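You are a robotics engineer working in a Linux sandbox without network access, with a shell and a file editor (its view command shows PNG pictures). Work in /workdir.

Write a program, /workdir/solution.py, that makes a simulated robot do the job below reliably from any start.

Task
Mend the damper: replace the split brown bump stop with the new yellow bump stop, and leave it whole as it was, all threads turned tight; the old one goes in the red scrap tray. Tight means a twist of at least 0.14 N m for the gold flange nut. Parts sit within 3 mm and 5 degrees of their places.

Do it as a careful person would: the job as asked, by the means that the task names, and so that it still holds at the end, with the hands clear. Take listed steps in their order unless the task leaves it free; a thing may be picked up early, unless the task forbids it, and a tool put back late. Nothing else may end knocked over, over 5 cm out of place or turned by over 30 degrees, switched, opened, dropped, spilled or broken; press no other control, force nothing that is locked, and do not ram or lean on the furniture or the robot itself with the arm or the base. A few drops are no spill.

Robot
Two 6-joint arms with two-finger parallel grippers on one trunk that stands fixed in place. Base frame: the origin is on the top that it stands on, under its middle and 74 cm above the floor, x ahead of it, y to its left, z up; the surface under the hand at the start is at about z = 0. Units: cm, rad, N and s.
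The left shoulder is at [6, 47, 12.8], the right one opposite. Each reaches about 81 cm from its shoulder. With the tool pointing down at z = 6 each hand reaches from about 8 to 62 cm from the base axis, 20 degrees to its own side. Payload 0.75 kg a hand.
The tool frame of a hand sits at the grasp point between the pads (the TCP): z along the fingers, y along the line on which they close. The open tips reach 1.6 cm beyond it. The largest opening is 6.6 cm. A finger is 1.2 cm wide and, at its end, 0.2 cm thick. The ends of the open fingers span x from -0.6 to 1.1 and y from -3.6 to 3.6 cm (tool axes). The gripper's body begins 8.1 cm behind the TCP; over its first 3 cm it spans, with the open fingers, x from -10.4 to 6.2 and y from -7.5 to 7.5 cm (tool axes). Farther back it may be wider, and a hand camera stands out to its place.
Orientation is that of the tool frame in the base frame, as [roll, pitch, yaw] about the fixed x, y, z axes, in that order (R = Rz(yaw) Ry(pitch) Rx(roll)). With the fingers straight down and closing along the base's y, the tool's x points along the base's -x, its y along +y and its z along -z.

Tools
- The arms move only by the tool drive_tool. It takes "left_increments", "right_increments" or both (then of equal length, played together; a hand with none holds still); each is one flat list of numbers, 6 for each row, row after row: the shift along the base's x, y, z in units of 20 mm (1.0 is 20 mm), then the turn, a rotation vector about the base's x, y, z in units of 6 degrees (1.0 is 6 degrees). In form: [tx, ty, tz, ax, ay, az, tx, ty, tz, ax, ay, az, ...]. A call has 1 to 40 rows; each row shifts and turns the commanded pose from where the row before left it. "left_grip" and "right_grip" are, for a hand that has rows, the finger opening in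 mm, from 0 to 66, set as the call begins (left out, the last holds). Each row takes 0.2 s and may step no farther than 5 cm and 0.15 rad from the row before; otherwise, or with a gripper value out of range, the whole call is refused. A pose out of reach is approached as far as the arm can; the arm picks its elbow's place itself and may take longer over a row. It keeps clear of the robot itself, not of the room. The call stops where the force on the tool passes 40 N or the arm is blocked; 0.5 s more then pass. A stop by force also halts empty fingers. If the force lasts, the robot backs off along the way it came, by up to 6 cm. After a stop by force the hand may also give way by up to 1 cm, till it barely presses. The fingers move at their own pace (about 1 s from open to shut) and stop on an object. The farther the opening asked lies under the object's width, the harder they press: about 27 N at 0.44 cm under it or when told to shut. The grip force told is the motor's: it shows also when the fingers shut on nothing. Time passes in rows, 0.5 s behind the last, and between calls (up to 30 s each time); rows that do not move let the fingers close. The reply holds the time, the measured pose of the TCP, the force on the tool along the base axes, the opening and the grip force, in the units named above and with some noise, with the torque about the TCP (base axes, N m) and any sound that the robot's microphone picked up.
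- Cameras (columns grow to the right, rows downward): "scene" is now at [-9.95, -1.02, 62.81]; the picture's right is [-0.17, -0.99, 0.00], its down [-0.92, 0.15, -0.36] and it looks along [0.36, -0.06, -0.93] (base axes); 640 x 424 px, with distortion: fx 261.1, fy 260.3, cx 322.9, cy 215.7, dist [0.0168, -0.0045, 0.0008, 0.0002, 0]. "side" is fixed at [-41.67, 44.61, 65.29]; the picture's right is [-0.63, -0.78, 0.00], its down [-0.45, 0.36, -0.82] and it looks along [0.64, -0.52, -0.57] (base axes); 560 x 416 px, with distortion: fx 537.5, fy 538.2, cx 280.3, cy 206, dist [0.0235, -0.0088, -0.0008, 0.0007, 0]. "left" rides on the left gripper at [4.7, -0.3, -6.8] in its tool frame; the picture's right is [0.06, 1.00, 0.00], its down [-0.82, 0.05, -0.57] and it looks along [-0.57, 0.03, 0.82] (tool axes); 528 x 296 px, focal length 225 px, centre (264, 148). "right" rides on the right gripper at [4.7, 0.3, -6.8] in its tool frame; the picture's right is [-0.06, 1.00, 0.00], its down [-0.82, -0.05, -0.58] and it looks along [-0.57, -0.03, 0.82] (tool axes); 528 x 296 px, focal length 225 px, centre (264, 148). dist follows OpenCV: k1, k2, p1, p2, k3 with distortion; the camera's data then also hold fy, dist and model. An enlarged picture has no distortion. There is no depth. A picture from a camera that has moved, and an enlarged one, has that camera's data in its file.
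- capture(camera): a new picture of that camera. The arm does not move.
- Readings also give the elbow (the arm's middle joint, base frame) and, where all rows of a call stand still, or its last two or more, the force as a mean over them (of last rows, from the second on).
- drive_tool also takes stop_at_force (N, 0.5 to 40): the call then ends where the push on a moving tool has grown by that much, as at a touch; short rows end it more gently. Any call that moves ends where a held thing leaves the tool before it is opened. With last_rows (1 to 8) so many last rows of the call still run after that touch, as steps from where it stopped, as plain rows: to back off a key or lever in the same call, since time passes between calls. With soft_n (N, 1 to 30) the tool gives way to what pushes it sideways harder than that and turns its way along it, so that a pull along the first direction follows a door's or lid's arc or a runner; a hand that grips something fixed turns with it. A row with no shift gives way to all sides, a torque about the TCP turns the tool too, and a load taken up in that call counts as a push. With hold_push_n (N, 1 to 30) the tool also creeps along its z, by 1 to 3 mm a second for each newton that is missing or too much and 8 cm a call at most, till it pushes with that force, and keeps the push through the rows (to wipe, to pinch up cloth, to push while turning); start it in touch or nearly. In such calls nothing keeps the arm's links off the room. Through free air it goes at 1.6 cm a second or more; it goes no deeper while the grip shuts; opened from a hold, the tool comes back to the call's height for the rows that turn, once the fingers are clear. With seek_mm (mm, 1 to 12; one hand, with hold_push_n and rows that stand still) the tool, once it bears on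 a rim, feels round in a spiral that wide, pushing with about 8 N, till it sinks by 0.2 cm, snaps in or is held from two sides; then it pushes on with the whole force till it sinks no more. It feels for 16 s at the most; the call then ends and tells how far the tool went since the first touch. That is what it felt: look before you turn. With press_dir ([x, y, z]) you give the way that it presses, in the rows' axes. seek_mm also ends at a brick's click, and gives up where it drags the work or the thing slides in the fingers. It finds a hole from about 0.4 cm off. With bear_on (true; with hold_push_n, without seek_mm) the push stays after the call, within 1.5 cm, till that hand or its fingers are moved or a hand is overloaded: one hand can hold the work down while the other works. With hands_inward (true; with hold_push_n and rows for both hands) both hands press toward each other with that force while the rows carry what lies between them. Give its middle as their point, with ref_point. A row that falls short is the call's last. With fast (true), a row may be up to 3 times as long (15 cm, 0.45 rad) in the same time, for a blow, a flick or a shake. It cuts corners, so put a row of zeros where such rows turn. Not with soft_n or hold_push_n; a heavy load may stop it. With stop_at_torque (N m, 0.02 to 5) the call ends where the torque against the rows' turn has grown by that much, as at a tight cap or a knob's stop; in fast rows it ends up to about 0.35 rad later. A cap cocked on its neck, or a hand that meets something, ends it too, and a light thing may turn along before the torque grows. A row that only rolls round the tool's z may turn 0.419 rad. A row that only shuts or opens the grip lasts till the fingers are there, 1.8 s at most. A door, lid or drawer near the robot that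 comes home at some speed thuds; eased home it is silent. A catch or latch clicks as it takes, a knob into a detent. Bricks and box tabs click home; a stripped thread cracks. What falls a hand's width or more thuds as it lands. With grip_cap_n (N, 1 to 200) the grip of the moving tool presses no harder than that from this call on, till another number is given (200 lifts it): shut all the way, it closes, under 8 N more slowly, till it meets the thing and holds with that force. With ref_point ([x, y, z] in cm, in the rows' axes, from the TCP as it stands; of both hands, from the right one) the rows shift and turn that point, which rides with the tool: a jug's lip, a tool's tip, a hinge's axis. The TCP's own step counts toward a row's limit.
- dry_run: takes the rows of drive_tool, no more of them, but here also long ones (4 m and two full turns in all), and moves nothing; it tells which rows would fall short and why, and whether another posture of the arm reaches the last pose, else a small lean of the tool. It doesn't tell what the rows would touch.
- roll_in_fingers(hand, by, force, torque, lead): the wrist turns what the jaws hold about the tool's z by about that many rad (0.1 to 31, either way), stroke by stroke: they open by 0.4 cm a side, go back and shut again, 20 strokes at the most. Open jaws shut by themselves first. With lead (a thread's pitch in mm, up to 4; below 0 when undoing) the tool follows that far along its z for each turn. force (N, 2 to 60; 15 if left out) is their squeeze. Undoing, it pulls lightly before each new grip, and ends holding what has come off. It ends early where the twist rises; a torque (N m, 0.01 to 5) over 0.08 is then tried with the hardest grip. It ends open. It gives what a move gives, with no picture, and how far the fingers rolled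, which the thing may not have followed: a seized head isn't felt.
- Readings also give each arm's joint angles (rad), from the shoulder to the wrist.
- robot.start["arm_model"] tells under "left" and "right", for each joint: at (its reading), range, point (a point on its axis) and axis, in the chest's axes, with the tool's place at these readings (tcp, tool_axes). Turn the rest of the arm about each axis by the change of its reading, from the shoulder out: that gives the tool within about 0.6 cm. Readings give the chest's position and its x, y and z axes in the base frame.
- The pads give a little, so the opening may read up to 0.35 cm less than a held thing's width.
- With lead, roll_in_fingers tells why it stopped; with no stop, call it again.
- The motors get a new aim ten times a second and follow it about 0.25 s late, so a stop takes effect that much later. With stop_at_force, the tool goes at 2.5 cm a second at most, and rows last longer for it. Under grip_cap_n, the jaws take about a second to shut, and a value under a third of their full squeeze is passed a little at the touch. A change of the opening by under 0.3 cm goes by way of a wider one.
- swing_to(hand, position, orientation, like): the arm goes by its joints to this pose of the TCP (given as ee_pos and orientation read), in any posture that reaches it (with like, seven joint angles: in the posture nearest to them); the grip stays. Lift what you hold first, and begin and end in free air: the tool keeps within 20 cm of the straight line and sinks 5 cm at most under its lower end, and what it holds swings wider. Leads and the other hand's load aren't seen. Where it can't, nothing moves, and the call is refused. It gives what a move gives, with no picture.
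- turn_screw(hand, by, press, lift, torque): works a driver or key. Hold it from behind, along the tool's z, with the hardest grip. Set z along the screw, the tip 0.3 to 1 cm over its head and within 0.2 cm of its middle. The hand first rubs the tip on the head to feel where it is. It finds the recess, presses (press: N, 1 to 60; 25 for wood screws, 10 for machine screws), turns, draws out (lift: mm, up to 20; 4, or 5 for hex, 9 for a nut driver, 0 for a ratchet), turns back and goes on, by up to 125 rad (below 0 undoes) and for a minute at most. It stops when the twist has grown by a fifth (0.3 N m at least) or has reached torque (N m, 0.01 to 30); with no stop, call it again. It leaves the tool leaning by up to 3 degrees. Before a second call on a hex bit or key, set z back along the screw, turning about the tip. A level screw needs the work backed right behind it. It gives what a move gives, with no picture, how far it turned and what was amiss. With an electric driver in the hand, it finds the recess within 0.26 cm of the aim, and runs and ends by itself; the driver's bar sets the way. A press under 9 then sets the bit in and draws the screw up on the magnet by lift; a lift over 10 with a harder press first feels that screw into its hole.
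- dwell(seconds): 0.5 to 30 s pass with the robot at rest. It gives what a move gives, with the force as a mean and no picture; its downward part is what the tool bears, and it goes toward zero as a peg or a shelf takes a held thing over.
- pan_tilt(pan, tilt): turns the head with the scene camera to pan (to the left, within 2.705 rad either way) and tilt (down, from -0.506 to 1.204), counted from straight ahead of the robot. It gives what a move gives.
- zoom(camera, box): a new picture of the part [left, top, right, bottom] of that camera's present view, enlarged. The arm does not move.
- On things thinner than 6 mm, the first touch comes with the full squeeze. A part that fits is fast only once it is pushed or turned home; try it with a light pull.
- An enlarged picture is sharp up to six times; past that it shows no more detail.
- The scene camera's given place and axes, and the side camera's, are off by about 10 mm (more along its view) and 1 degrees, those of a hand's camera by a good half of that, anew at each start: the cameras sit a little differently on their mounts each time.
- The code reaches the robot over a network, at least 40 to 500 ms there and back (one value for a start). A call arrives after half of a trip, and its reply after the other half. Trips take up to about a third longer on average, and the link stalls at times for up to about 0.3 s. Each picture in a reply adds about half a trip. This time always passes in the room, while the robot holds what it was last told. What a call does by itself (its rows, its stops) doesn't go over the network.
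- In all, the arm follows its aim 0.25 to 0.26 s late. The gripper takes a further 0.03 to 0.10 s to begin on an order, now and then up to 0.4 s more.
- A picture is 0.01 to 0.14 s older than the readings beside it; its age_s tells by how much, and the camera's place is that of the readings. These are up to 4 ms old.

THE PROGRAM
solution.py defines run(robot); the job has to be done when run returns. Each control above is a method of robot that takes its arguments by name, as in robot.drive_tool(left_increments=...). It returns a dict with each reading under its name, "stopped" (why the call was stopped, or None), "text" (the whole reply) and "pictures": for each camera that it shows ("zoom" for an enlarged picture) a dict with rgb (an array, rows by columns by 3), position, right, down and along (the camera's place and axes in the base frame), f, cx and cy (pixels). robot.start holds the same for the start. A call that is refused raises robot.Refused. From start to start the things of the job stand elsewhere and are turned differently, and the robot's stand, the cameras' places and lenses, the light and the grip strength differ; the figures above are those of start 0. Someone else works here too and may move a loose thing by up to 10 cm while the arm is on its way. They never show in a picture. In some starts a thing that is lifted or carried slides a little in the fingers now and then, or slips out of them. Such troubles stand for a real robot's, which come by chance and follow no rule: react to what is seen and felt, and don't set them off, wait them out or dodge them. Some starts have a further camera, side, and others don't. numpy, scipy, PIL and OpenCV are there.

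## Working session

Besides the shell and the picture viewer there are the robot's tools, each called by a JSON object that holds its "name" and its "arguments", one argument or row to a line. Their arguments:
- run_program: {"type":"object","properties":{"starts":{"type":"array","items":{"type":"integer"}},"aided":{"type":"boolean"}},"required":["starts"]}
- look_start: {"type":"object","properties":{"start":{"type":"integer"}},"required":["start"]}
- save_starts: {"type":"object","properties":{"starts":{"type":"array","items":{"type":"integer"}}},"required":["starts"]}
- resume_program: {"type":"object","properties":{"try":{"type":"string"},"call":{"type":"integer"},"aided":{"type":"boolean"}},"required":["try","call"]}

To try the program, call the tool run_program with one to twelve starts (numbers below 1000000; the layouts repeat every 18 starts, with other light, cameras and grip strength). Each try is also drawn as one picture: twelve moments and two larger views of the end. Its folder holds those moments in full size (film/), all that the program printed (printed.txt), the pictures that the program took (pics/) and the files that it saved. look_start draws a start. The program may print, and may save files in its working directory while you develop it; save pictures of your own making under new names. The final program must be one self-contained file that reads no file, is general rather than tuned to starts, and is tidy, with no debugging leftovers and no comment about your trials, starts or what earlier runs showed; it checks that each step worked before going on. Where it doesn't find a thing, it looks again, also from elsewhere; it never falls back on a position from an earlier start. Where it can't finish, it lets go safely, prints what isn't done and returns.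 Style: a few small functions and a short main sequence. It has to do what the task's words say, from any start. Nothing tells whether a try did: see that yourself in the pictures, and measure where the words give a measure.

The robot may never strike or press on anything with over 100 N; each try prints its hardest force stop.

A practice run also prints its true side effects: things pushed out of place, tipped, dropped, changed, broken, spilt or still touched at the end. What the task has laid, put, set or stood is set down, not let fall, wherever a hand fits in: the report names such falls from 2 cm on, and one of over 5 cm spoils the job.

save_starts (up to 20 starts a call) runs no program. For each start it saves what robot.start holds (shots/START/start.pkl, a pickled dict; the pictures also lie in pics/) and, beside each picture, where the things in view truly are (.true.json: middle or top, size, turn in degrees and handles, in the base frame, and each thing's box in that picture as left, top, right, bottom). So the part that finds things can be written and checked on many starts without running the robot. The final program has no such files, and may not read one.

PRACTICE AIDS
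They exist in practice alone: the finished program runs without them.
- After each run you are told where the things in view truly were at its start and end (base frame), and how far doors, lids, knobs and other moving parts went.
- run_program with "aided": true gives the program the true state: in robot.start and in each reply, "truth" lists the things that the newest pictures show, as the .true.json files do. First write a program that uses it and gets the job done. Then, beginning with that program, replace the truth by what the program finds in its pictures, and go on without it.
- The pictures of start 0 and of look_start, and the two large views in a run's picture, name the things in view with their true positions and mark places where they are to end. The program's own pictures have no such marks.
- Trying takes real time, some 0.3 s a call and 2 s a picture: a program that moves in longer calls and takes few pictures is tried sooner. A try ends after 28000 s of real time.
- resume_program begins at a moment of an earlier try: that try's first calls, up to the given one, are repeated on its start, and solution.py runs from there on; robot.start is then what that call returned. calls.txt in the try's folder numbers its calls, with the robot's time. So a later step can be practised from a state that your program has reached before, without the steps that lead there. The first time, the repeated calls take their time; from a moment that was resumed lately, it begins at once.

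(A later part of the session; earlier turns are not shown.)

```bash
cd /workdir && cat src/d_hand.py src/e_find.py
```

```text
# ---------------------------------------------------------------- the head and the hands

DOWN = tip(180)             # the tool on an upright part, closing along the part's y
ASIDE = pose((3, 0, 0))     # a shift of the tool that brings all of what it points at into its camera's view
WRIST = 2.9                 # the wrist's usable turn, either way
CLEAR = ROD_TIP + 3         # the height at which things pass over the damper
WIDE = 6.6                  # the largest opening
BODY = np.array([[(2.6, -2.2, -9.0), (7.2, 2.2, -5.8)], [(-10.4, -7.5, -35.0), (6.2, 7.5, -8.1)]])    # camera, gripper
FINGERS = np.array([[(-1.2, -1.3, -0.7), (1.0, 1.3, 1.6)], [(-2.5, -2.7, -3.5), (1.8, 2.7, -0.7)],
                    [(-3.5, -4.2, -8.1), (2.6, 4.2, -3.5)]])                                          # when shut


class Trouble(Exception):
    """A step that did not work."""


def corners_of(boxes):
    return np.array([corner for box in boxes for corner in product(*box.T)])


def clearance(tool, opening, points):
    """How far the hand at this pose stays from some points; below 0 where they are inside it."""
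    boxes = np.r_[BODY, FINGERS + [(0, -opening / 2, 0), (0, opening / 2, 0)]]
    local = carry(inv(tool), points)[:, None]
    return np.maximum(boxes[:, 0] - local, local - boxes[:, 1]).max(axis=2).min()


class Head:
    """The scene camera."""

    def __init__(self, robot):
        self.robot, self.plain, self.correction = robot, robot.start["pictures"]["scene"], np.eye(4)

    def look(self, point, radius):
        """An enlarged picture of what lies within `radius` of a point."""
        box = frame_for(View(self.plain, self.correction), point, radius)
        return View(self.robot.zoom(camera="scene", box=box)["pictures"]["zoom"], self.correction)

    def calibrate(self, seen, true):
        """Turn the camera so that a point that it saw at one place comes to lie at the true one."""
        seen, true = (unit(carry(inv(View(self.plain).camera), point)) for point in (seen, true))
        self.correction = pose(turn=np.cross(seen, true))


class Hand:
    """An arm with its gripper and its camera."""

    def __init__(self, robot, side):
        self.robot, self.side, self.reply = robot, side, robot.start
        self.shoulder = np.array([6.0, 47.0 if side == "left" else -47.0, 12.8])
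        self.home = pose((27, self.shoulder[1] / 2, 26)) @ DOWN
        self.plain = robot.start["pictures"][side]
        self.mounting = inv(self.tool) @ View(self.plain).camera
        self.correction = np.eye(4)     # from the camera's given place to its true one
        self.level = np.eye(4)          # the bench's tilt and height, as this arm's readings have them
        self.aim = self.tool            # the orientation last commanded
        self.load = self.held = self.grip = None    # the part in the fingers, its pose in the tool frame, their grip

    def reading(self, name):
        return np.array(self.reply[f"{self.side}_{name}"])

    @property
    def tool(self):
        return pose(self.reading("ee_pos"), Rotation.from_euler("xyz", self.reading("orientation")).as_rotvec())

    @property
    def wrist(self):
        return self.joints(self.tool)[3]

    @property
    def twist(self):
        """The clockwise torque that the fingers put on what they hold."""
        return -self.reading("moment") @ self.tool[:3, 2]

    def holds(self, grip):
        return -0.7 < self.reading("opening") - grip.width < 0.55 and self.reading("gripper_force") > 5

    def bench(self, point):
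        """A frame on the bench, under a point."""
        return nudged(self.level, point * FLAT)

    def joints(self, tool):
        """The wrist's distance, the upper arm's pitch and the wrist's bend and turn that a pose needs."""
        wrist = carry(tool, -20.6 * UP) - self.shoulder
        pitch = np.arcsin(unit(wrist)[2]) + np.arccos(min(norm(wrist) / 60.6, 1))
        x, y, z = (wrist - 30.3 * (unit(wrist * FLAT) * np.cos(pitch) + UP * np.sin(pitch))) @ tool[:3, :3]
        return norm(wrist), pitch, np.arctan2(np.hypot(x, y), z), np.arctan2(y, -x)

    def lowest(self, tool):
        """The height of the lowest point of the hand and its load, at a pose."""
        load = bodies(self.load.shape, tool @ self.held) if self.load else []
        return np.vstack([carry(tool, corners_of(np.r_[BODY, FINGERS])), *load])[:, 2].min()

    def awkwardness(self, tool, opening, obstacles):
        """A cost for working at a pose; above 1000 where the hand would not fit or the arm not reach."""
        room = clearance(tool, opening, obstacles)
        height = carry(inv(self.bench(tool[:3, 3])) @ tool, corners_of(BODY))[:, 2].min()
        excess = [0, 0.5 - room, 1.0 - height]
        for at in (tool, nudged(tool, UP * (CLEAR + 4 - tool[2, 3]))):
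            distance, pitch, bend, turn = self.joints(at)
            excess += [distance - 59, 22 - distance, 10 * (bend - 2.1), 10 * (0.4 - bend), 10 * (abs(turn) - 2.7)]
        elbow_out, swing = max(0, pitch - 1.6), norm(gap(self.tool, tool)[3:])
        excess.append(30 * elbow_out if self.side == "left" else 0)     # the left shoulder may stand by the wall
        return 1000 * (max(excess) > 0) + 300 * max(excess) + 10 * max(0, 2.5 - room) + 40 * elbow_out + 4 * swing

    def drive(self, step=(0, 0, 0), pace=2.0, swing=0.13, rest=0, opening=None, **options):
        """Shift and turn the commanded pose, by `pace` cm and `swing` rad a row, then stand for `rest` rows."""
        step = np.r_[step, np.zeros(6 - len(step))]
        count = int(np.clip(np.ceil(max(norm(step[:3]) / pace, norm(step[3:]) / swing)), 1, 40 - rest))
        row = np.r_[step[:3] / 2, np.degrees(step[3:]) / 6] / count
        options[f"{self.side}_increments"] = row.tolist() * count + [0.0] * 6 * rest
        if opening is not None:
            options[f"{self.side}_grip"] = 10 * float(min(opening, WIDE))
        self.reply = self.robot.drive_tool(**options)
        self.aim = self.tool if self.reply["stopped"] else nudged(self.aim, step)
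        if self.load and not self.holds(self.grip):
            part, self.load = self.load, None
            raise Trouble(f"the {part.name} slipped out of the fingers")
        return self.reply["stopped"]

    def roll(self, angle, swing=0.4, **options):
        """Turn about the fingers' own axis; a positive angle is clockwise from behind the hand."""
        return self.drive(np.r_[0, 0, 0, self.aim[:3, 2] * angle], swing=swing, **options)

    def press(self, way, force=5, seconds=2.0, step=(0, 0, 0), **options):
        """Creep the given way till the tool pushes with `force`; gives how far it went."""
        before = self.tool[:3, 3]
        self.drive(step, rest=int(seconds * 5) - 1, hold_push_n=force, press_dir=way.tolist(), **options)
        return (self.tool[:3, 3] - before) @ way

    def move(self, goal, within=0.8, pace=2.0):
        """Go to a pose, correcting for the sag and friction of the joints."""
        turn = np.clip(self.joints(goal)[3], -WRIST, WRIST) - self.wrist
        if abs(turn) > 1.5:
            self.roll(turn)
        for _ in range(7):
            miss = gap(self.tool, goal)
            if norm(miss[:3] * [1, 1, 0.6]) < within and norm(miss[3:]) < 0.008 + within / 20:
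                return
            if self.drive(miss, pace):
                raise Trouble(f"the {self.side} hand was {self.reply['stopped']}")
        if norm(gap(self.tool, goal)[:3]) > 2:
            raise Trouble(f"the {self.side} hand cannot get there")

    def travel(self, goal, within=0.8):
        """Go to a pose; if it is not near, by way of the free air over the damper."""
        ends, miss = (self.tool, goal), gap(self.tool, goal)
        if norm(miss[:2]) > 2.5 or norm(miss[3:]) > 0.6:
            height = CLEAR + max(at[2, 3] - self.lowest(at) for at in ends)
            for at in ends:
                if at[2, 3] < height - 1:
                    self.move(nudged(at, UP * (height - at[2, 3])), 1.0)
        self.move(goal, within)

    def go_home(self):
        self.travel(self.home, 2)

    def close_on(self, part, at):
        self.grip = part.grip_for(at)
        self.drive(rest=4, opening=0)
        if not self.holds(self.grip):
            raise Trouble(f"the fingers missed the {part.name}")
        self.load, self.held = part, inv(self.tool) @ at

    def open(self, opening):
        self.load = None
        self.drive(rest=4, opening=opening)

    def let_go(self):
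        self.open(self.reading("opening") + 1.6)

    def look(self, point, radius, past_load=True):
        """An enlarged picture of what lies within `radius` of a point."""
        view = View(self.plain)
        view.camera = self.tool @ self.mounting @ self.correction
        picture = self.robot.zoom(camera=self.side, box=frame_for(view, point, radius))["pictures"]["zoom"]
        view = View(picture, self.correction).without(bodies(finger_shape(float(self.reading("opening"))), self.tool))
        return view.without(bodies(self.load.shape, self.tool @ self.held) if self.load and past_load else [])

    def check_load(self):
        """See how the part now sits in the fingers; tells whether it was seen."""
        part, guess = self.load, self.tool @ self.held
        view = self.look(part.middle(guess), part.span + 1.5, past_load=False)
        at, support = part.fit(view, guess, reach=min(part.height / 2, 1.5), tilt=part.height)
        if support > SURE:
            self.held = inv(self.tool) @ at
        return support > SURE

    def calibrate(self):
        """Find where the camera really sits, from how the fingers appear in it."""
        self.open(WIDE)
        for share_out in (1, 0.6, 0.2):
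            self.travel(pose(self.home[:3, 3] * [1, share_out, 1]) @ DOWN, 2)
            view = View(self.robot.zoom(camera=self.side, box=[114, 60, 414, 228])["pictures"]["zoom"])
            shape = finger_shape(float(self.reading("opening")))
            fingers, support = locate(view, shape, self.tool, 2.2, 2.0, tilt=0.6, turn=0.6)
            if support > 0.8:
                self.correction = inv(view.camera) @ self.tool @ inv(fingers) @ view.camera
                self.go_home()
                return
        raise Trouble(f"the {self.side} camera does not show its fingers")


# ---------------------------------------------------------------- finding things on the bench

CELL = 0.25
GRID = np.mgrid[-12:48:CELL, -48:48:CELL].transpose(1, 2, 0)
HUES = {"red": (0, 14, 0.3), "brown": (23, 11, 0.4), "yellow": (48, 16, 0.7)}     # hue, spread, least brightness


def colour_maps(view, z):
    """The picture laid out on the level z, as a mask for each colour and one for the bare bench."""
    pixels = view.pixel(np.dstack([GRID, np.full(GRID.shape[:2], z)])).astype(np.float32)
    rgb = cv2.GaussianBlur(view.rgb, (0, 0), 0.8) * ~view.hidden[..., None]
    rgb = cv2.remap(rgb, pixels, None, cv2.INTER_LINEAR).astype(np.float32)
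    hue, saturation, value = cv2.split(cv2.cvtColor(rgb, cv2.COLOR_RGB2HSV))
    blueness = (rgb[..., 2] - rgb[..., 0]) / (rgb[..., 2] + rgb[..., 0] + 10)
    blue = blueness >= min(0.08, blueness.max())
    blueness, value = blueness / max(np.median(blueness[blue]), 0.08), value / max(np.median(value[blue]), 1)
    maps = {name: (abs(wrap(hue - middle, 360)) < spread) & (saturation > 0.4) & (value > darkest)
            for name, (middle, spread, darkest) in HUES.items()}
    maps["pale"] = (blueness < 0.35) & (saturation < 0.45) & (value > 0.75)
    maps["bench"] = (blueness > 0.35) & (value > 0.4)
    return maps


def tinted(view, body, colour, least=0.25):
    """Whether at least such a share of what a body covers in the picture could be of this colour."""
    hue, saturation, _ = cv2.split(cv2.cvtColor(view.rgb.astype(np.float32), cv2.COLOR_RGB2HSV))
    fits = saturation < 0.42
    if colour in HUES:
        fits = ~fits & (abs(wrap(hue - HUES[colour][0], 360)) < 1.5 * HUES[colour][1])
    shown = view.covers(body) & ~view.hidden
    return np.sum(fits & shown) >= least * np.sum(shown)


def lies_apart(view, body):
    """Whether mostly blue bench or red tray shows right around a body, as it does not on the leaflet."""
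    inside = view.covers(body)
    around = (cv2.dilate(inside.astype(np.uint8), np.ones((13, 13))) > 0) & ~inside & ~view.hidden
    red, green, blue = view.rgb[around].T
    return np.sum((blue > 1.05 * red) | (red > 1.6 * green)) > 0.6 * np.sum(around)


def share(mask, outer, inner=0.0):
    """For each cell, the share of the ring around it that the mask fills."""
    distance = norm(np.mgrid[-outer:outer + CELL / 2:CELL, -outer:outer + CELL / 2:CELL], axis=0)
    kernel = ((distance >= inner) & (distance <= outer)).astype(np.float32)
    return cv2.filter2D(mask.astype(np.float32), -1, kernel / kernel.sum(), borderType=cv2.BORDER_CONSTANT)


def spots(view, colour, z, radius, span):
    """Patches of a colour and radius with bare bench beyond `span` around them, the clearest first."""
    maps = colour_maps(view, z)
    around = share(maps["bench"] | maps["red"], span + 2.5, span + 0.5)
    score = share(maps[colour], radius) * around * (around > 0.4)
    peaks = np.argwhere((score > 0.12) & (score == cv2.dilate(score, np.ones((17, 17)))))
    found = []
    for cell in sorted(map(tuple, peaks), key=lambda cell: -score[cell]):
        if all(norm(GRID[cell] - other[:2]) > 2 for other in found):
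            found.append(np.r_[GRID[cell], z])
    return found[:5]


def patches(mask, narrowest):
    """The outlines of a mask's patches, the largest first, without what is narrower than so many cm."""
    mask = cv2.morphologyEx(mask.astype(np.uint8), cv2.MORPH_OPEN, np.ones((int(narrowest / CELL),) * 2))
    contours = cv2.findContours(mask, cv2.RETR_EXTERNAL, cv2.CHAIN_APPROX_NONE)[0]
    return [GRID[c[:, 0, 1], c[:, 0, 0]].astype(np.float32) for c in sorted(contours, key=len, reverse=True)]


def red_tray(view):
    """The pose of the tray, if enough of it is in sight."""
    for patch in patches(colour_maps(view, TRAY_RIM)["red"], 0.75):
        middle, size, angle = cv2.minAreaRect(patch)
        if np.all(np.abs(np.sort(size) - TRAY_SIZE) < 3):
            return pose((*middle, 0)) @ spin(angle + 90 * (size[0] > size[1]))
    return None


def things_behind(view, x):
    """Points on the large things beyond x, such as the leaflet, taken to be tall and to lean back."""
    maps = colour_maps(view, 0)
    feet = [foot for patch in patches(~maps["bench"] & ~maps["red"] & (GRID[..., 0] > x), 6) for foot in patch[::8]]
    points = [(foot[0] + z / 2, foot[1], z) for foot in feet if foot[0] < 45 for z in range(0, 28, 4)]
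    return np.reshape(points, (-1, 3))


def room_on_bench(view):
    """For each cell, how far the bare bench reaches around it."""
    bare = cv2.medianBlur(colour_maps(view, 0)["bench"].astype(np.uint8), 3)
    return cv2.distanceTransform(bare, cv2.DIST_L2, 3) * CELL
```

```bash
cd /workdir && cat src/f_parts.py src/g_job.py
```

```text
# ---------------------------------------------------------------- the damper and its parts

# Where the fingers take a part: the height on its axis, how far that lies ahead of the TCP,
# the width there, and the turns about its axis at which they fit.
Grip = namedtuple("Grip", "height ahead width yaws")
ANY_YAW = range(0, 360, 15)
PUSH = Grip(4.7, 2.2, 0.0, (0, 180))    # no grip: where shut fingers stand to push the mount off its edge


class Part:
    """A part of the damper: how it looks, where it sits on the rod and how the fingers take it."""

    def __init__(self, name, shape, colour, *, seat, height, span, period, grips, lean, rests):
        self.name, self.shape, self.colour = name, shape, colour
        self.seat, self.height, self.span = seat, height, span      # span: its largest radius
        self.period = period        # the turn after which it looks the same; 0 if it is round
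        self.grips = grips          # by the tilt at which it lies
        self.lean = lean            # how far it may lean in the fingers for what is to be done with it
        self.rests = rests          # the tilts at which it lies still, and from within what angle it settles into each
        self.freedom = dict(turn=10 if period else 0.1, catch=3 if span < 2 else 9)     # for fitting its shape
        self.place = rise(seat)     # its pose on the damper
        self.at = None              # its pose where it was last seen on the bench

    def middle(self, at):
        return carry(at, UP * self.height / 2)

    def body(self, at):
        return np.vstack(bodies(self.shape, at))

    def grip_for(self, at):
        return self.grips[min(self.grips, key=lambda tilt: abs(tilt - slant(at)))]

    def resting(self, bench, turn):
        """Its pose when, turned so, it touches the bench over the origin of a frame on it."""
        return bench @ pose(-np.r_[self.middle(turn)[:2], self.body(turn)[:, 2].min()]) @ turn

    def fit(self, view, guess, reach, tilt=1.5, any_turn=False):
        turns = np.arange(-self.period / 2, self.period / 2, 10) if any_turn and self.period else (0,)
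        at, support = locate(view, self.shape, guess, reach, min(reach, 1.5), turns, tilt, **self.freedom)
        return at, support * tinted(view, self.body(at), self.colour)

    def sight(self, view, guess, reach, **options):
        at, support = self.fit(view, guess, reach, **options)
        if support < SURE:
            raise Trouble(f"the {self.name} is not where it should be")
        return at

    def identify(self, view, bench, reach):
        """Its pose if it lies, in any way, within `reach` of the origin of a frame on the bench; else None.

        Of the turns at which it looks the same, this takes the one nearest to the frame's."""
        fits = [(0.7, None)]
        for tilt in self.rests:
            yaws = range(0, 360, 10) if tilt % 180 else range(-self.period // 2, self.period // 2 or 1, 10)
            rolls = (-15, 0, 15, 30) if self.period and tilt % 180 else (0,)
            guesses = [self.resting(bench, spin(yaw) @ tip(tilt) @ spin(roll)) for yaw in yaws for roll in rolls]
            start = self.middle(guesses[0])

            def grounded(at):
                return view.on_level(view.pixel(self.middle(at)), start[2])

            middle = grounded(match(view, self.shape, guesses, reach))
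            steps = [middle - start + (view.eye - middle) * nearer for nearer in (-0.04, 0, 0.04)]
            at = match(view, self.shape, [nudged(guess, step) for guess in guesses for step in steps], 0.8)
            at, support = refine(view, self.shape, at, 4 if tilt else 1.5, **self.freedom)
            shift, distance = grounded(at) - self.middle(at), norm(view.eye - start)
            on_bench = abs(shift[2]) < 0.1 * distance + 0.5
            if on_bench and view.shows(self.middle(at)) and tinted(view, self.body(at), self.colour):
                if distance > 30:       # from afar, the bench tells the distance better than the size does
                    at = nudged(at, shift)
                if tilt == 0 and support > 0.65:
                    return at
                fits.append((support * lies_apart(view, self.body(at)), at))
        return max(fits, key=lambda fit: fit[0])[1]


class Damper:
    """The stand and the parts on it, the topmost first. Each camera has its own idea of where it is."""

    def __init__(self, parts):
        self.parts, self.frames = list(parts), {}

    def shape(self, without=None):
        layers = [(blank(part.shape) if part is without or part.shape is nut_shape else part.shape, part.place)
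                  for part in self.parts]
        top = max([part.seat + part.height for part in self.parts], default=1.8)
        return stack((rod_shape(top), np.eye(4)), *layers, (foot_shape, np.eye(4)))

    def fit(self, view, frame, reach, tilt, without):
        shape = self.shape(without)
        if reach > 2:
            frame, reach, tilt = locate(view, shape, frame, reach, 2.0)[0], 1.2, 6
        return locate(view, shape, frame, reach, reach / 2, (-5, 0, 5) if tilt > 3 else (0,), tilt, 2 * tilt)

    def sight(self, hand, reach=0.8, tilt=1.5, without=None):
        """Look where the damper stands; gives the picture."""
        view = hand.look(carry(self.frames[hand], UP * 7), 5.5 + reach)
        frame, support = self.fit(view, self.frames[hand], reach, tilt, without)
        if support < 0.8 and self.follow_turn(view, frame if support > 0.45 else self.frames[hand]):
            frame, support = self.fit(view, self.frames[hand], reach, tilt, without)
        if support < SURE:
            raise Trouble(f"the {hand.side} hand does not see the damper")
        self.frames[hand] = frame
        return view

    def follow_turn(self, view, frame):
        """See whether the mount has turned on the rod, as it may along with the nut."""
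        for part in self.parts:
            if part.shape is mount_shape:
                at, support = part.fit(view, frame @ part.place, 1.5, any_turn=True)
                if support > 0.7 and abs(heading(inv(frame @ part.place) @ at)) > 3:
                    part.place = rise(part.place[2, 3]) @ spin(heading(inv(frame) @ at))
                    return True
        return False

    def meet(self, hand, lookout):
        """A thorough sight of the damper, which also shows how far the hand's readings are off the level."""
        for reach in (5, 2.5):
            hand.travel(self.frames[hand] @ lookout, 0.5)
            self.sight(hand, reach)
        hand.level = self.frames[hand] @ spin(-heading(self.frames[hand]))
        hand.level[:2, 3] = 0

    def inspect(self, hand, part):
        """Measure how a part is turned on the rod, and how high it sits."""
        view, frame = self.sight(hand, without=part), self.frames[hand]
        view.without(bodies(rod_shape(part.seat + part.height), frame))
        at = inv(frame) @ part.sight(view, frame @ part.place, reach=0.6, tilt=0.4, any_turn=True)
        height = part.seat if at[2, 3] < part.seat + 0.7 else at[2, 3]
        if part.shape is nut_shape:     # too small for its size to tell its distance: go by the rod's axis
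            eye = carry(inv(frame), view.eye)
            ray = part.middle(at) - eye
            height = eye[2] - ray[2] * (eye[:2] @ ray[:2]) / norm(ray[:2]) ** 2 - part.height / 2
        part.place = rise(height) @ spin(heading(at))

    def overlook(self, hand, part):
        """See from above how a part sits."""
        hand.travel(self.frames[hand] @ rise(CLEAR + 1) @ DOWN @ ASIDE, 0.5)
        hand.open(WIDE)
        self.sight(hand, 1.8)
        self.inspect(hand, part)

    def recheck(self, hand, part):
        """See afresh, from two sides, whether a part is on the rod, and where."""
        frame, part.at = self.frames[hand], None
        self.parts = [other for other in self.parts if other is not part]
        hand.open(WIDE)
        for lookout in (DOWN @ ASIDE, spin(60) @ DOWN):
            hand.travel(frame @ rise(CLEAR + 3) @ lookout, 0.5)
            view = hand.look(carry(frame, UP * 7), 7).without(bodies(rod_shape(part.seat + part.height), frame))
            for height in np.arange(part.seat, ROD_TIP, 1.5):
                at, support = part.fit(view, frame @ rise(height), 1.5, any_turn=True)
                place = inv(frame) @ at
                if support > 0.75 and norm(place[:2, 3]) < 1.3 and part.seat - 1 < place[2, 3] < ROD_TIP + 1:
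                    part.place = rise(place[2, 3]) @ spin(heading(place))
                    self.parts.insert(0, part)
                    self.overlook(hand, part)
                    return


# ---------------------------------------------------------------- handling the parts

PITCH = 0.15            # of the rod's thread
ON_TIP = 11.35          # the height of the nut when it lies free on the rod's tip
HOPELESS = 1400         # the cost from which on a grasp is not tried
MIDDLE = np.array([18.0, 0.0, 0.0])
POLE = np.vstack([ring(5, 9, count=12)] + [ring(2.5, z, (2 - z / 4.5, 0), count=8) for z in range(12, 36, 3)])


class Bench:
    """The robot at its bench: what is where, and how to move a part from place to place."""

    def __init__(self, robot):
        self.head, self.left, self.right = Head(robot), Hand(robot, "left"), Hand(robot, "right")
        stop = dict(seat=1.8, height=5.5, span=2.3, period=0, rests={0: 15, 79: 42, 180: 22},
                    grips={0: Grip(4.5, 0.2, 4.6, ANY_YAW), 79: Grip(4.4, 0.8, 4.6, ANY_YAW)})
        self.old = Part("brown stop", stop_shape, "brown", lean=180, **stop)
        self.new = Part("yellow stop", stop_shape, "yellow", lean=13, **stop)
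        self.mount = Part("mount", mount_shape, "pale", seat=8.0, height=2.4, span=5.6, period=180,
                          lean=13, rests={0: 85, 98: 0, 180: 42},
                          grips={0: Grip(1.6, 1.0, 4.8, ANY_YAW), 98: PUSH, 180: Grip(0.4, 0.7, 5.2, (90, 270))})
        self.nut = Part("nut", nut_shape, "yellow", seat=10.4, height=1.1, span=1.1, period=60,
                        lean=4, rests={0: 45, 104: 25, 180: 25},
                        grips={0: Grip(0.8, 1.25, 1.7, range(0, 360, 60)), 104: Grip(0.1, 1.1, 2.2, ANY_YAW)})
        self.damper = Damper([self.nut, self.mount, self.old])
        self.tray = self.backdrop = None

    def other(self, hand):
        return self.left if hand is self.right else self.right

    def eyes(self):
        """Cameras to search with: the head's, with the hands out of its way, then each hand's from several places."""
        for hand in (self.right, self.left):
            hand.go_home()
        yield self.head
        for hand in (self.right, self.left):
            for x, y, yaw in ((14, 14, 0), (24, 20, 90), (24, 12, 170), (20, 10, -90), (14, 0, 0)):
                side = np.sign(hand.shoulder[1])
                hand.travel(pose((x, y * side, 25)) @ spin(yaw * side) @ DOWN, 2)
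                yield hand
            hand.go_home()

    def search(self, name, colour, z, radius, span, identify, known=()):
        """Look, past the known bodies, for a patch of colour in whose close-up `identify` finds a pose."""
        for eye in self.eyes():
            for spot in spots(eye.look(MIDDLE, 32).without(known), colour, z, radius, span):
                at = identify(eye.look(spot, span + 4), spot)
                if at is not None:
                    return at
        raise Trouble(f"the {name} is nowhere to be seen")

    def find_damper(self):
        """Find the damper with the head, then closely with the right hand, and set the head's camera by it."""
        def identify(view, spot):
            at, support = locate(view, damper.shape(), pose(spot * FLAT), 3, 0, range(-90, 90, 15), 2)
            return pose(view.on_level(view.pixel(at[:3, 3]), 0)) @ spin(heading(at)) if support > SURE else None

        damper = self.damper
        seen = damper.frames[self.right] = self.search("damper", "pale", 5, 4, 7.5, identify)
        damper.meet(self.right, rise(22) @ DOWN @ ASIDE)
        true = damper.frames[self.right]
        self.head.calibrate(carry(seen, UP * 9), carry(true, UP * 9))
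        damper.frames[self.left] = damper.frames[self.head] = pose(carry(true, UP * 9) * FLAT) @ spin(heading(true))

    def find(self, part):
        part.at = self.search(part.name, part.colour, part.height * 0.6, part.grips[0].width / 2, part.span + 1,
                              lambda view, spot: part.identify(view, self.right.bench(spot), 2.5),
                              self.others(self.right, part))

    def find_tray(self):
        for eye in self.eyes():
            tray = red_tray(eye.look(MIDDLE, 32))
            if tray is not None:
                self.tray = tray
                return
        raise Trouble("the red tray is nowhere to be seen")

    def others(self, hand, part):
        """The bodies of the other loose parts, and of the damper unless the part is on it."""
        loose = [other.body(other.at) for other in (self.old, self.new, self.mount, self.nut)
                 if other is not part and other.at is not None]
        return loose if part in self.damper.parts else loose + bodies(self.damper.shape(), self.damper.frames[hand])

    def obstacles(self, hand, part):
        """Points on everything that a hand has to keep clear of while it works on a part."""
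        things = [body[::1 + len(body) // 40] for body in self.others(hand, part)]
        rim = polygon(carry(self.tray, rectangle(TRAY_SIZE, TRAY_RIM)), 16)
        return np.vstack([POLE, self.backdrop, *rim, *things])

    def free_spot(self, hand, then=None):
        """A place with room on the bench, near the damper, that this hand reaches and `then` another."""
        def away(point):
            return norm(GRID - point[:2], axis=2)

        room, damper = room_on_bench(self.head.look(MIDDLE, 32)), away(self.damper.frames[hand][:3, 3])
        cost = 0.2 * damper - np.minimum(room, 10) + 3 * np.maximum(hand.load.span + 2 - room, 0)
        cost += np.maximum(16 - damper, 0) + np.maximum(18 - away(np.zeros(2)), 0)
        cost += np.maximum(abs(GRID[..., 0] - 15) - 11, 0)
        for each in {hand, then or hand}:
            off = abs(away(each.shoulder) - 38)
            cost += 0.3 * np.maximum(off - 8, 0) + 3 * np.maximum(off - 15, 0)
        return hand.bench(np.r_[GRID[np.unravel_index(cost.argmin(), cost.shape)], 0])

    def choose_grasp(self, hand, part, at):
        """The tool's pose on a part, as nearly from the part's top as there is room for, and its cost."""
        grip, around, options = part.grip_for(at), self.obstacles(hand, part), [(DOWN, 2 * HOPELESS)]
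        for yaw, lean in product(grip.yaws, range(-180, 180, 5)):
            grasp = spin(yaw) @ rise(grip.height) @ tip(lean) @ DOWN @ rise(-grip.ahead)
            tool = at @ grasp
            if slant(tool @ DOWN) < (55 if slant(at) > 40 else 40):
                cost = abs(lean) + 50 * (abs(lean) > part.lean) + 1000 * max(0, abs(tool[2, 1]) - 0.12)
                if grip is PUSH:
                    cost = slant(tool @ DOWN) + 100 * (lean < 0)    # from this side the camera faces the part
                elif part is self.mount:
                    cost += {0: 0, 180: 15}.get(yaw, 80)            # held so, it goes back the way round it was
                options.append((grasp, cost + hand.awkwardness(tool, grip.width + 2, around)))
        return min(options, key=lambda option: option[1])

    def choose_rest(self, hand, spot):
        """The pose to set the held part down in: as near to upright as the hand can turn it there.

        If that is not upright yet, the part is laid so that the next grasp can be the best."""
        part, around, options = hand.load, self.obstacles(hand, hand.load), []
        hinge = unit(hand.held[1, :3] * FLAT)

        def cost(goal):
            return hand.awkwardness(goal @ inv(hand.held), hand.grip.width + 1.6, around)

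        for rest, slack in part.rests.items():
            for off, way in product(range(0, slack, 4), (1, -1)):
                at = part.resting(np.eye(4), pose(turn=hinge * np.radians(way * (rest + off))))
                if slant(at @ inv(hand.held) @ DOWN) < 75:
                    goals = [spot @ spin(yaw) @ at for yaw in ANY_YAW]
                    options.append((4 * rest + 3 * off + min(map(cost, goals)), rest, goals))
        _, rest, goals = min(options, key=lambda option: option[0])
        return min(goals, key=lambda goal: cost(goal) + (3 * self.choose_grasp(hand, part, goal)[1] if rest else 0))

    def approach(self, hand, part):
        """Bring the open fingers to a part that lies on the bench, looking again at each stage of the way."""
        def way_in():
            grasp, cost = self.choose_grasp(hand, part, part.at)
            if cost > HOPELESS:
                raise Trouble(f"the {part.name} lies where the hand cannot get at it")
            return grasp

        self.other(hand).go_home()
        hand.open(part.span * 2 + 1.6)
        hand.travel(part.at @ way_in() @ rise(-9), 0.5)
        self.survey(hand, part, part.at, 3)
        grasp = way_in()
        for back, reach in ((8, 2), (4.5, 1.2), (1.5, 1)):
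            hand.travel(part.at @ grasp @ rise(-back), 0.3)
            part.at = part.sight(hand.look(part.middle(part.at), part.span + 2), part.at, reach)
        hand.move(part.at @ grasp, 0.12, pace=1)

    def survey(self, hand, part, guess, reach):
        """See how a part lies on the bench near a pose; if it is not there, look wider from farther back."""
        middle = part.middle(guess)
        for wider in (0, 5):
            if wider:
                hand.move(nudged(hand.tool @ ASIDE, UP * 7))
            view = hand.look(middle, part.span + reach + wider + 1)
            part.at = part.identify(view, hand.bench(middle) @ spin(heading(guess)), reach + wider)
            if part.at is not None:
                return
        raise Trouble(f"the {part.name} is not where it should be")

    def set_down(self, hand, spot):
        """Lower the held part till it rests on a spot, let go, and see how it lies."""
        part = hand.load
        for height in (8, 3):
            goal = self.choose_rest(hand, spot)
            hand.travel(nudged(goal, UP * height) @ inv(hand.held), 0.5)
            hand.check_load()
        for _ in range(6):
            if hand.press(-UP) < 0.1:
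                break
        if hand.lowest(hand.tool) > spot[2, 3] + 2:
            raise Trouble(f"something is in the way of the {part.name}")
        if part is self.mount and 20 < slant(goal) < 100:
            self.ease_over(hand)
        hand.let_go()
        at = hand.tool @ hand.held
        hand.drive(hand.tool[:3, 2] * -6)
        self.survey(hand, part, at, 2)

    def ease_over(self, hand):
        """With a light grip, let a part that stands on one end swing down flat between the fingers."""
        at = hand.tool @ hand.held
        radius, away, hand.load = hand.load.span, -unit(at[:3, 2] * FLAT), None
        tilts = np.radians(np.linspace(slant(at), 12, 6))
        hand.drive(rest=4, grip_cap_n=5)
        for a, b in zip(tilts, tilts[1:]):
            arc = radius * (1.3 * away * (np.cos(b) - np.cos(a)) + UP * (np.sin(b) - np.sin(a)))
            if hand.drive(np.r_[arc, np.cross(away, UP) * (a - b) * 0.6], pace=0.3):
                break
        hand.drive(grip_cap_n=200)

    def push_over(self, hand, part):
        """With shut fingers, tip a part that stands on its edge onto its underside."""
        away = -unit(part.at[:3, 2] * FLAT)
        hand.drive(rest=4, opening=0)
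        hand.drive(away * 6 + UP * 4.5, pace=0.4)     # along the way that its rim has to go, or it would only slide
        hand.drive(UP * 6, opening=WIDE)
        self.survey(hand, part, pose(part.at[:3, 3] + away * 3), 3)

    def fetch(self, hand, part):
        """Get a part from the bench into a hand, if need be after righting it or bringing it into reach."""
        for _ in range(5):
            if part.at is None:
                self.find(part)
            costs = {each: self.choose_grasp(each, part, part.at)[1] for each in (hand, self.other(hand))}
            helper = min(costs, key=lambda each: costs[each] + 500 * (each is not hand))
            self.approach(helper, part)
            if part.grip_for(part.at) is PUSH:
                self.push_over(helper, part)
                continue
            helper.close_on(part, part.at)
            part.at = None
            across = part is self.mount and abs(wrap(heading(DOWN @ helper.held), 180)) > 10
            if helper is hand and slant(DOWN @ hand.held) <= part.lean and not across:
                return
            helper.travel(nudged(helper.tool, UP * 6))
            self.set_down(helper, self.free_spot(helper, then=hand))
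        raise Trouble(f"the {part.name} cannot be taken upright")

    def grip_on_rod(self, hand, part):
        """Take hold of the topmost part on the rod, looking again at each stage of the way down."""
        damper = self.damper
        self.other(hand).go_home()
        grasp = self.choose_grasp(hand, part, damper.frames[hand] @ part.place)[0]
        hand.open(WIDE)
        damper.meet(hand, part.place @ grasp @ rise(min(part.place[2, 3] + grasp[2, 3] - 19, -8)) @ ASIDE)
        if part.period:
            damper.inspect(hand, part)
        for back in (5, 2):
            hand.move(damper.frames[hand] @ part.place @ grasp @ rise(-back), 0.15 + back / 15, pace=1)
            damper.sight(hand, 1.0)
        hand.move(damper.frames[hand] @ part.place @ grasp, 0.15, pace=1)
        hand.close_on(part, damper.frames[hand] @ part.place)

    def take_off(self, hand, part):
        """Draw a part off the rod."""
        self.grip_on_rod(hand, part)
        self.damper.parts.remove(part)
        hand.drive(UP * (CLEAR - 1 - part.place[2, 3]), pace=0.5, soft_n=2)

    def on_damper(self, hand):
        """The pose of the held part in the damper's frame."""
        return inv(self.damper.frames[hand]) @ hand.tool @ hand.held

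    def centred(self, hand, height):
        """The tool's pose that puts the held part on the rod's axis, and the mount in line with the foot."""
        yaw = heading(self.on_damper(hand))
        yaw -= wrap(yaw, 180) if hand.load is self.mount else 0
        return self.damper.frames[hand] @ rise(height) @ spin(yaw) @ inv(hand.held)

    def line_up(self, hand):
        """Bring the held part to just above the rod's tip."""
        hand.travel(self.damper.frames[hand] @ rise(CLEAR - (DOWN @ hand.held)[2, 3]) @ DOWN, 0.5)
        self.check_hold(hand)
        self.damper.sight(hand, 1.8, tilt=2.5)
        if hand.load is self.nut:
            hand.roll(-WRIST - hand.wrist)
        for _ in range(4):
            hand.move(self.centred(hand, ROD_TIP + 0.7), 0.1, pace=1)
            self.check_hold(hand)
            self.damper.sight(hand, tilt=1)
            if norm(self.on_damper(hand)[:2, 3]) < 0.13:
                return

    def put_on(self, hand, part):
        """Thread the held part onto the rod and lower it as far as it goes."""
        def height():
            return self.on_damper(hand)[2, 3]

        end, stalls = ON_TIP if part is self.nut else part.seat, 0
        self.line_up(hand)
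        while stalls < 3:
            sunk = hand.press(-UP, 6, 1.6, gap(hand.tool, self.centred(hand, height())))
            if sunk < 0.3 and height() > end + 0.35:
                self.check_hold(hand)
                if height() > end + 0.35:
                    stalls += 1
                    hand.press(-UP, 6, 4, seek_mm=3)
            self.damper.sight(hand, tilt=0.5)
            if sunk < 0.1 and height() < end + 0.35:
                part.place = rise(end) @ spin(heading(self.on_damper(hand)))
                self.damper.parts.insert(0, part)
                return
        raise Trouble(f"the {part.name} does not go onto the rod")

    def check_hold(self, hand):
        """Make sure that the held part sits well enough in the fingers to go onto the rod."""
        part = hand.load
        offset = 0.35 if part is self.nut else 2
        if not hand.check_load() or norm(hand.held[:2, 3]) > offset or slant(DOWN @ hand.held) > 1.6 * part.lean:
            raise Trouble(f"the {part.name} has slid in the fingers")
```

```bash
cd /workdir && cat src/h_mend.py; cat dev/trace.py
```

```text
# ---------------------------------------------------------------- the job

TIGHT, FIRM = 0.155, 0.18   # the least twist (N m) that is accepted, and the twist aimed at
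TRIES = 6


class Job(Bench):
    """The work on the nut, and the steps of the job."""

    def over_nut(self):
        """Bring the open right hand over the nut on the rod, and see how the nut sits."""
        hand, damper = self.right, self.damper
        hand.open(2.8)
        for height in (9, 5):
            hand.travel(damper.frames[hand] @ rise(self.nut.place[2, 3] + height) @ DOWN, 0.3)
            damper.sight(hand, 1.8)
        damper.inspect(hand, self.nut)

    def grip_nut(self, way):
        """Take the nut on the rod by its flats, with the wrist wound back for a stroke (1 tightens, -1 undoes)."""
        hand, nut, grip = self.right, self.nut, self.nut.grips[0]
        hand.open(2.8)
        for looks in range(5):
            at = self.damper.frames[hand] @ nut.place
            now = heading(inv(at) @ hand.tool @ DOWN)
            yaw = way * 60 * ((way * now + np.degrees(WRIST + way * hand.wrist) + 4) // 60)
            goal = at @ spin(yaw) @ rise(grip.height + grip.ahead) @ DOWN
            if looks and norm(gap(hand.tool, goal)[:3] * [1, 1, 0.7]) < 0.15 and abs(now - yaw) < 3:
                break
            if abs(now - yaw) > 10:
                hand.drive(UP * 1.5)    # the arm sags while the wrist turns: keep the tips off the mount
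                hand.roll(np.radians(now - yaw))
            hand.move(goal, 0.1, pace=1)
            self.damper.inspect(hand, nut)
        hand.drive(rest=4, opening=0)
        if not hand.holds(grip):
            raise Trouble("the fingers missed the nut")

    def stroke(self, way, **options):
        """Turn the gripped nut as far as the wrist goes; tells whether it was stopped."""
        hand, before = self.right, self.right.wrist
        stopped = hand.roll(way * WRIST - before, **options)
        angle = hand.wrist - before
        height = np.clip(self.nut.place[2, 3] - PITCH * angle / 2 / np.pi, self.nut.seat, ON_TIP)
        self.nut.place = rise(height) @ spin(heading(self.nut.place) - np.degrees(angle))
        return stopped

    def unscrew(self):
        """Undo the nut till a light pull takes it off the rod."""
        hand, nut = self.right, self.nut
        self.over_nut()
        for _ in range(14):
            self.grip_nut(-1)
            self.stroke(-1)
            if nut.place[2, 3] > ON_TIP - 0.1 and hand.press(UP) > 0.7:
                hand.close_on(nut, hand.tool @ rise(nut.grips[0].height + nut.grips[0].ahead) @ DOWN)
                self.damper.parts.remove(nut)
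                return
        raise Trouble("the nut does not come off")

    def start_nut(self):
        """Give the nut on the rod's tip its first turn, and feel that the thread has caught."""
        self.stroke(1, hold_push_n=3, press_dir=[0, 0, -1])
        if self.right.press(UP, seconds=1.6) > 0.6:
            self.damper.parts.remove(self.nut)
            raise Trouble("the nut has not caught the thread")

    def tighten(self):
        """Run the nut down, then turn it on in small steps till the twist, less the wrist's own, is enough."""
        hand, nut, idle = self.right, self.nut, [0.03]
        for _ in range(16):
            self.grip_nut(1)
            if not self.stroke(1, swing=0.15, stop_at_torque=0.07):
                idle.append(hand.twist)
            elif nut.place[2, 3] > nut.seat + 0.25:
                self.stroke(-1)
            else:
                twists, peak = [0, 0], 0
                while peak < FIRM and hand.wrist < WRIST and hand.holds(nut.grips[0]):
                    hand.roll(0.04, rest=4)
                    twists.append(hand.twist - max(np.median(idle), 0.02))
                    peak = max(peak, np.median(twists[-3:]))
                if peak >= TIGHT:
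                    return
        raise Trouble("the nut does not get tight")

    def pick(self, hand, part):
        """Get a part into a hand, from wherever it is."""
        if part not in self.damper.parts:
            self.fetch(hand, part)
        elif part is self.nut:
            self.unscrew()
        else:
            self.take_off(hand, part)

    def fitted(self, part):
        """Whether a part was last seen in its place, or for the nut, on its thread."""
        highest = ON_TIP - 0.1 if part is self.nut else part.seat + 0.6
        return part in self.damper.parts and part.place[2, 3] < highest

    def straighten(self, mount):
        """Turn the mount on the rod till it is in line with the foot."""
        for _ in range(3):
            if abs(wrap(heading(mount.place), 180)) < 2:
                return
            self.grip_on_rod(self.right, mount)
            self.right.roll(np.radians(wrap(heading(mount.place), 180)), swing=0.1, rest=2)
            mount.place = rise(mount.seat)
            self.leave(mount)
        raise Trouble("the mount stays askew")

    def leave(self, part):
        """Let go on the rod, draw back along it, and see how a part sits."""
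        hand, above = self.right, self.damper.frames[self.right] @ rise(CLEAR + 1)
        hand.let_go()
        hand.drive(above[:3, 2] * (above[2, 3] - hand.tool[2, 3]), pace=1)
        self.damper.overlook(hand, part)

    def in_tray(self, part):
        if part in self.damper.parts:
            return False
        self.find_tray()
        if part.at is None:
            self.find(part)
        return np.all(np.abs(carry(inv(self.tray), part.middle(part.at))[:2]) < np.array(TRAY_SIZE) / 2 - 1)

    def tray_floor(self, hand):
        """Go over the tray, reckoned from the damper, and make sure that its floor is below."""
        offset = gap(self.damper.frames[self.head], self.damper.frames[hand])[:3]
        floor = hand.bench(self.tray[:3, 3] + offset) @ rise(TRAY_FLOOR)
        hand.travel(nudged(self.choose_rest(hand, floor), UP * 8) @ inv(hand.held))
        if not tinted(hand.look(floor[:3, 3], 12), carry(floor, ring(5, 0)), "red", 0.6):
            raise Trouble("the tray is not where it should be")
        return floor

    def look_around(self, part):
        for hand in (self.left, self.right):
            hand.calibrate()
        self.find_damper()
        self.right.go_home()
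        self.backdrop = things_behind(self.head.look(MIDDLE, 32), MIDDLE[0] + 8)
        self.find_tray()
        self.find(part)

    def lay_aside(self, part):
        self.pick(self.right, part)
        self.set_down(self.right, self.free_spot(self.right))

    def scrap(self, part):
        """Set a part down in the tray."""
        if not self.in_tray(part):
            self.pick(self.left, part)
            self.set_down(self.left, self.tray_floor(self.left))
            self.left.go_home()
        if not self.in_tray(part):
            raise Trouble(f"the {part.name} is not in the tray")

    def refit(self, part):
        """Put a part on its seat on the rod."""
        if not self.fitted(part):
            self.pick(self.right, part)
            self.put_on(self.right, part)
            self.leave(part)
        if not self.fitted(part):
            raise Trouble(f"the {part.name} is not in its place")
        if part is self.mount:
            self.straighten(part)

    def screw_on(self, nut):
        """Put the nut on and tighten it, with the mount in line under it."""
        def askew():
            return abs(wrap(heading(self.mount.place), 180)) > 4

        if self.fitted(nut):
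            self.over_nut()
        else:
            self.pick(self.right, nut)
            self.put_on(self.right, nut)
            self.start_nut()
        if askew():
            if nut.place[2, 3] < nut.seat + 0.3:
                self.grip_nut(-1)
                self.stroke(-1)
            self.leave(self.mount)
            self.straighten(self.mount)
            self.over_nut()
        self.tighten()
        self.leave(self.mount)
        if askew():
            raise Trouble("the mount has turned with the nut")

    def draw_back(self):
        """Raise the hands, and set down what they hold."""
        for hand in (self.left, self.right):
            if not hand.load:
                hand.let_go()
            hand.drive(UP * max(CLEAR - hand.lowest(hand.tool), 0), pace=1, soft_n=3)
            if hand.load:
                self.set_down(hand, self.free_spot(hand))
            hand.go_home()

    def attempt(self, step, part):
        """Do a step; after a trouble, draw back, see anew where the part is, and try again."""
        for tried in range(TRIES):
            try:
                if tried:
                    self.draw_back()
                if tried and step != self.look_around:
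                    self.damper.recheck(self.right, part)
                step(part)
                return True
            except (Trouble, self.right.robot.Refused) as trouble:
                print(f"{step.__name__}: {trouble}")
        return False


def run(robot):
    """Do the steps in their order, and tell what is left undone."""
    job = Job(robot)
    steps = [(job.look_around, job.new), (job.lay_aside, job.nut), (job.lay_aside, job.mount), (job.scrap, job.old),
             (job.refit, job.new), (job.refit, job.mount), (job.screw_on, job.nut)]
    while steps and job.attempt(*steps[0]):
        steps.pop(0)
    for step, part in steps:
        print(f"Not done: {step.__name__.replace('_', ' ')} ({part.name})")
    try:
        job.draw_back()
    except (Trouble, robot.Refused) as trouble:
        print(f"Not done: drawing the hands back ({trouble})")

# ---- dev tracing: wraps the finished classes
import pickle, time, traceback
np.set_printoptions(precision=2, suppress=True, linewidth=200)
def deg(g): return np.r_[g[:3], np.degrees(g[3:])]
def ps(at): return 'None' if at is None else f'{at[:3,3]} h{heading(at):.0f} s{slant(at):.0f}'
_S = dict(n=0, k=0, t=0, truth={}, job=None, cpu=time.process_time())
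class _Robot:
    def __init__(self, robot): self._r, self.start, self.Refused = robot, robot.start, robot.Refused; self.note(robot.start)
    def note(self, r):
        _S['t'] = r.get('time', _S['t'])
        for t in r.get('truth', []) or []: _S['truth'][t['name']] = t
        if r.get('stopped'): log('STOP', r['stopped'][:110], r['left_ee_pos'], r['right_ee_pos'])
        for l in r.get('text', '').split('\n'):
            if 'sound' in l or 'heard' in l: log('SOUND', l)
    def __getattr__(self, k):
        f = getattr(self._r, k)
        def call(**a):
            if time.process_time() - _S['cpu'] > 3: log('SLOW', round(time.process_time() - _S['cpu'], 1))
            r = f(**a); _S['n'] += 1; self.note(r); _S['cpu'] = time.process_time(); return r
        return call
_log = open('trace.txt', 'w', buffering=1)
def log(*a): print(f"[{_S['n']} {_S['t']:.0f}s]", *a, file=_log)
def tr(): return {k.split()[-3 if 'bump' in k else -1]: (t['centre'], t['yaw'], t['tilt']) for k, t in _S['truth'].items() if any(w in k for w in ('nut', 'mount', 'bump'))}
def _show(view, shape, at, s, g=None):
    _S['k'] += 1
    im = view.rgb[:, :, ::-1].copy()
    for u in view.edges(shape, at)[1]: cv2.circle(im, tuple((u * 16).astype(int)), 12, (255, 0, 255), -1, shift=4)
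    cv2.putText(im, f"{_S['k']} {s:.2f}", (4, im.shape[0] - 6), 0, .6, (255, 255, 255), 2); cv2.imwrite(f"fit_{_S['k']:03d}.jpg", im)
    log(f"   fit{_S['k']} {getattr(shape, '__name__', '')[:5]} {s:.2f}", deg(gap(g, at)) if g is not None else ps(at))
_refine = refine
def refine(view, shape, guess, *a, **k):
    at, s = _refine(view, shape, guess, *a, **k)
    if not _S.get('in'): _show(view, shape, at, s)
    return at, s
_locate = locate
def locate(view, shape, guess, *a, **k):
    _S['in'] = 1; at, s = _locate(view, shape, guess, *a, **k); _S['in'] = 0
    _show(view, shape, at, s, guess)
    d = _S['job'].damper
    pickle.dump(dict(k=_S['k'], name=shape.__name__, png=cv2.imencode('.png', view.rgb)[1], hidden=np.packbits(view.hidden), camera=view.camera, focal=view.focal, middle=view.middle,
                     guess=guess, a=a, kw=k, at=at, s=s, parts=[(p.name, p.place) for p in d.parts], without=_S.get('without')), open(f"fit_{_S['k']:03d}.pkl", 'wb'))
    return at, s
_dfit = Damper.fit
def _df(self, view, frame, reach, tilt, without):
    _S['without'] = without and without.name; return _dfit(self, view, frame, reach, tilt, without)
Damper.fit = _df
_tinted = tinted
def tinted(view, body, colour, *a):
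    r = _tinted(view, body, colour, *a)
    if not r: log('   NOT TINTED', colour)
    return r
def _wrap(cls, name, after=None):
    f = getattr(cls, name)
    def g(self, *a, **k):
        what = ' '.join(getattr(x, 'name', None) or getattr(x, 'side', None) or '' for x in a)
        if after is None: log('>', name, what)
        try: r = f(self, *a, **k)
        except Trouble as e: log('TROUBLE in', name, what, e); raise
        if after: log('  ', name, what, *after(self, r, *a))
        return r
    g.__name__ = name
    setattr(cls, name, g)
for _n in 'find_damper approach push_over set_down ease_over fetch take_off put_on over_nut unscrew start_nut tighten look_around lay_aside scrap refit screw_on draw_back straighten'.split():
    if hasattr(Job, _n): _wrap(Job, _n)
_wrap(Job, 'find', lambda s, r, p: (ps(p.at), tr()))
_wrap(Job, 'survey', lambda s, r, h, p, *a: (ps(p.at), tr()))
_wrap(Job, 'find_tray', lambda s, r: (ps(s.tray),))
_wrap(Job, 'tray_floor', lambda s, r, h: (ps(r),))
_wrap(Damper, 'recheck', lambda s, r, h, p: ([q.name for q in s.parts], tr()))
_wrap(Job, 'grip_nut', lambda s, r, w: (round(s.nut.place[2, 3], 2), round(heading(s.nut.place)), 'open', s.right.reading('opening'), s.right.reading('gripper_force'), 'q7', round(s.right.wrist, 2), tr().get('nut', '')))
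_wrap(Job, 'stroke', lambda s, r, w: (round(s.right.twist, 3), s.right.reading('wrist_force'), 'open', s.right.reading('opening')))
_wrap(Job, 'choose_grasp', lambda s, r, h, p, at: (deg(gap(DOWN, at @ r[0])), round(r[1])))
_wrap(Job, 'choose_rest', lambda s, r, h, *a: (ps(r), 'tool', deg(gap(DOWN, r @ inv(h.held)))))
_wrap(Job, 'free_spot', lambda s, r, h: (r[:3, 3],))
_wrap(Hand, 'press', lambda s, r, *a: (round(r, 2), 'z', round(s.tool[2, 3], 2), s.reading('wrist_force'), *((deg(gap(np.eye(4), inv(_S['job'].damper.frames[s]) @ s.tool @ s.held)),) if s.load else ())))
_wrap(Hand, 'check_load', lambda s, r: (r, deg(gap(np.eye(4), DOWN @ s.held)),))
_wrap(Hand, 'close_on', lambda s, r, *a: (s.reading('opening'), s.reading('gripper_force'), deg(gap(np.eye(4), DOWN @ s.held))))
_wrap(Damper, 'inspect', lambda s, r, h, p, *a: (round(p.place[2, 3], 2), round(heading(p.place), 1)))
_roll = Hand.roll
def _r(self, angle, **k):
    r = _roll(self, angle, **k)
    if 0 < angle < .1: log('   step', round(self.wrist, 2), round(self.twist, 3), self.reading('opening'))
    return r
Hand.roll = _r
_init = Job.__init__
def _i(self, robot): _init(self, robot); _S['job'] = self
Job.__init__ = _i
_run = run
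def run(robot):
    try: _run(_Robot(robot))
    except Exception: log(traceback.format_exc()); print(traceback.format_exc()[-600:])
```

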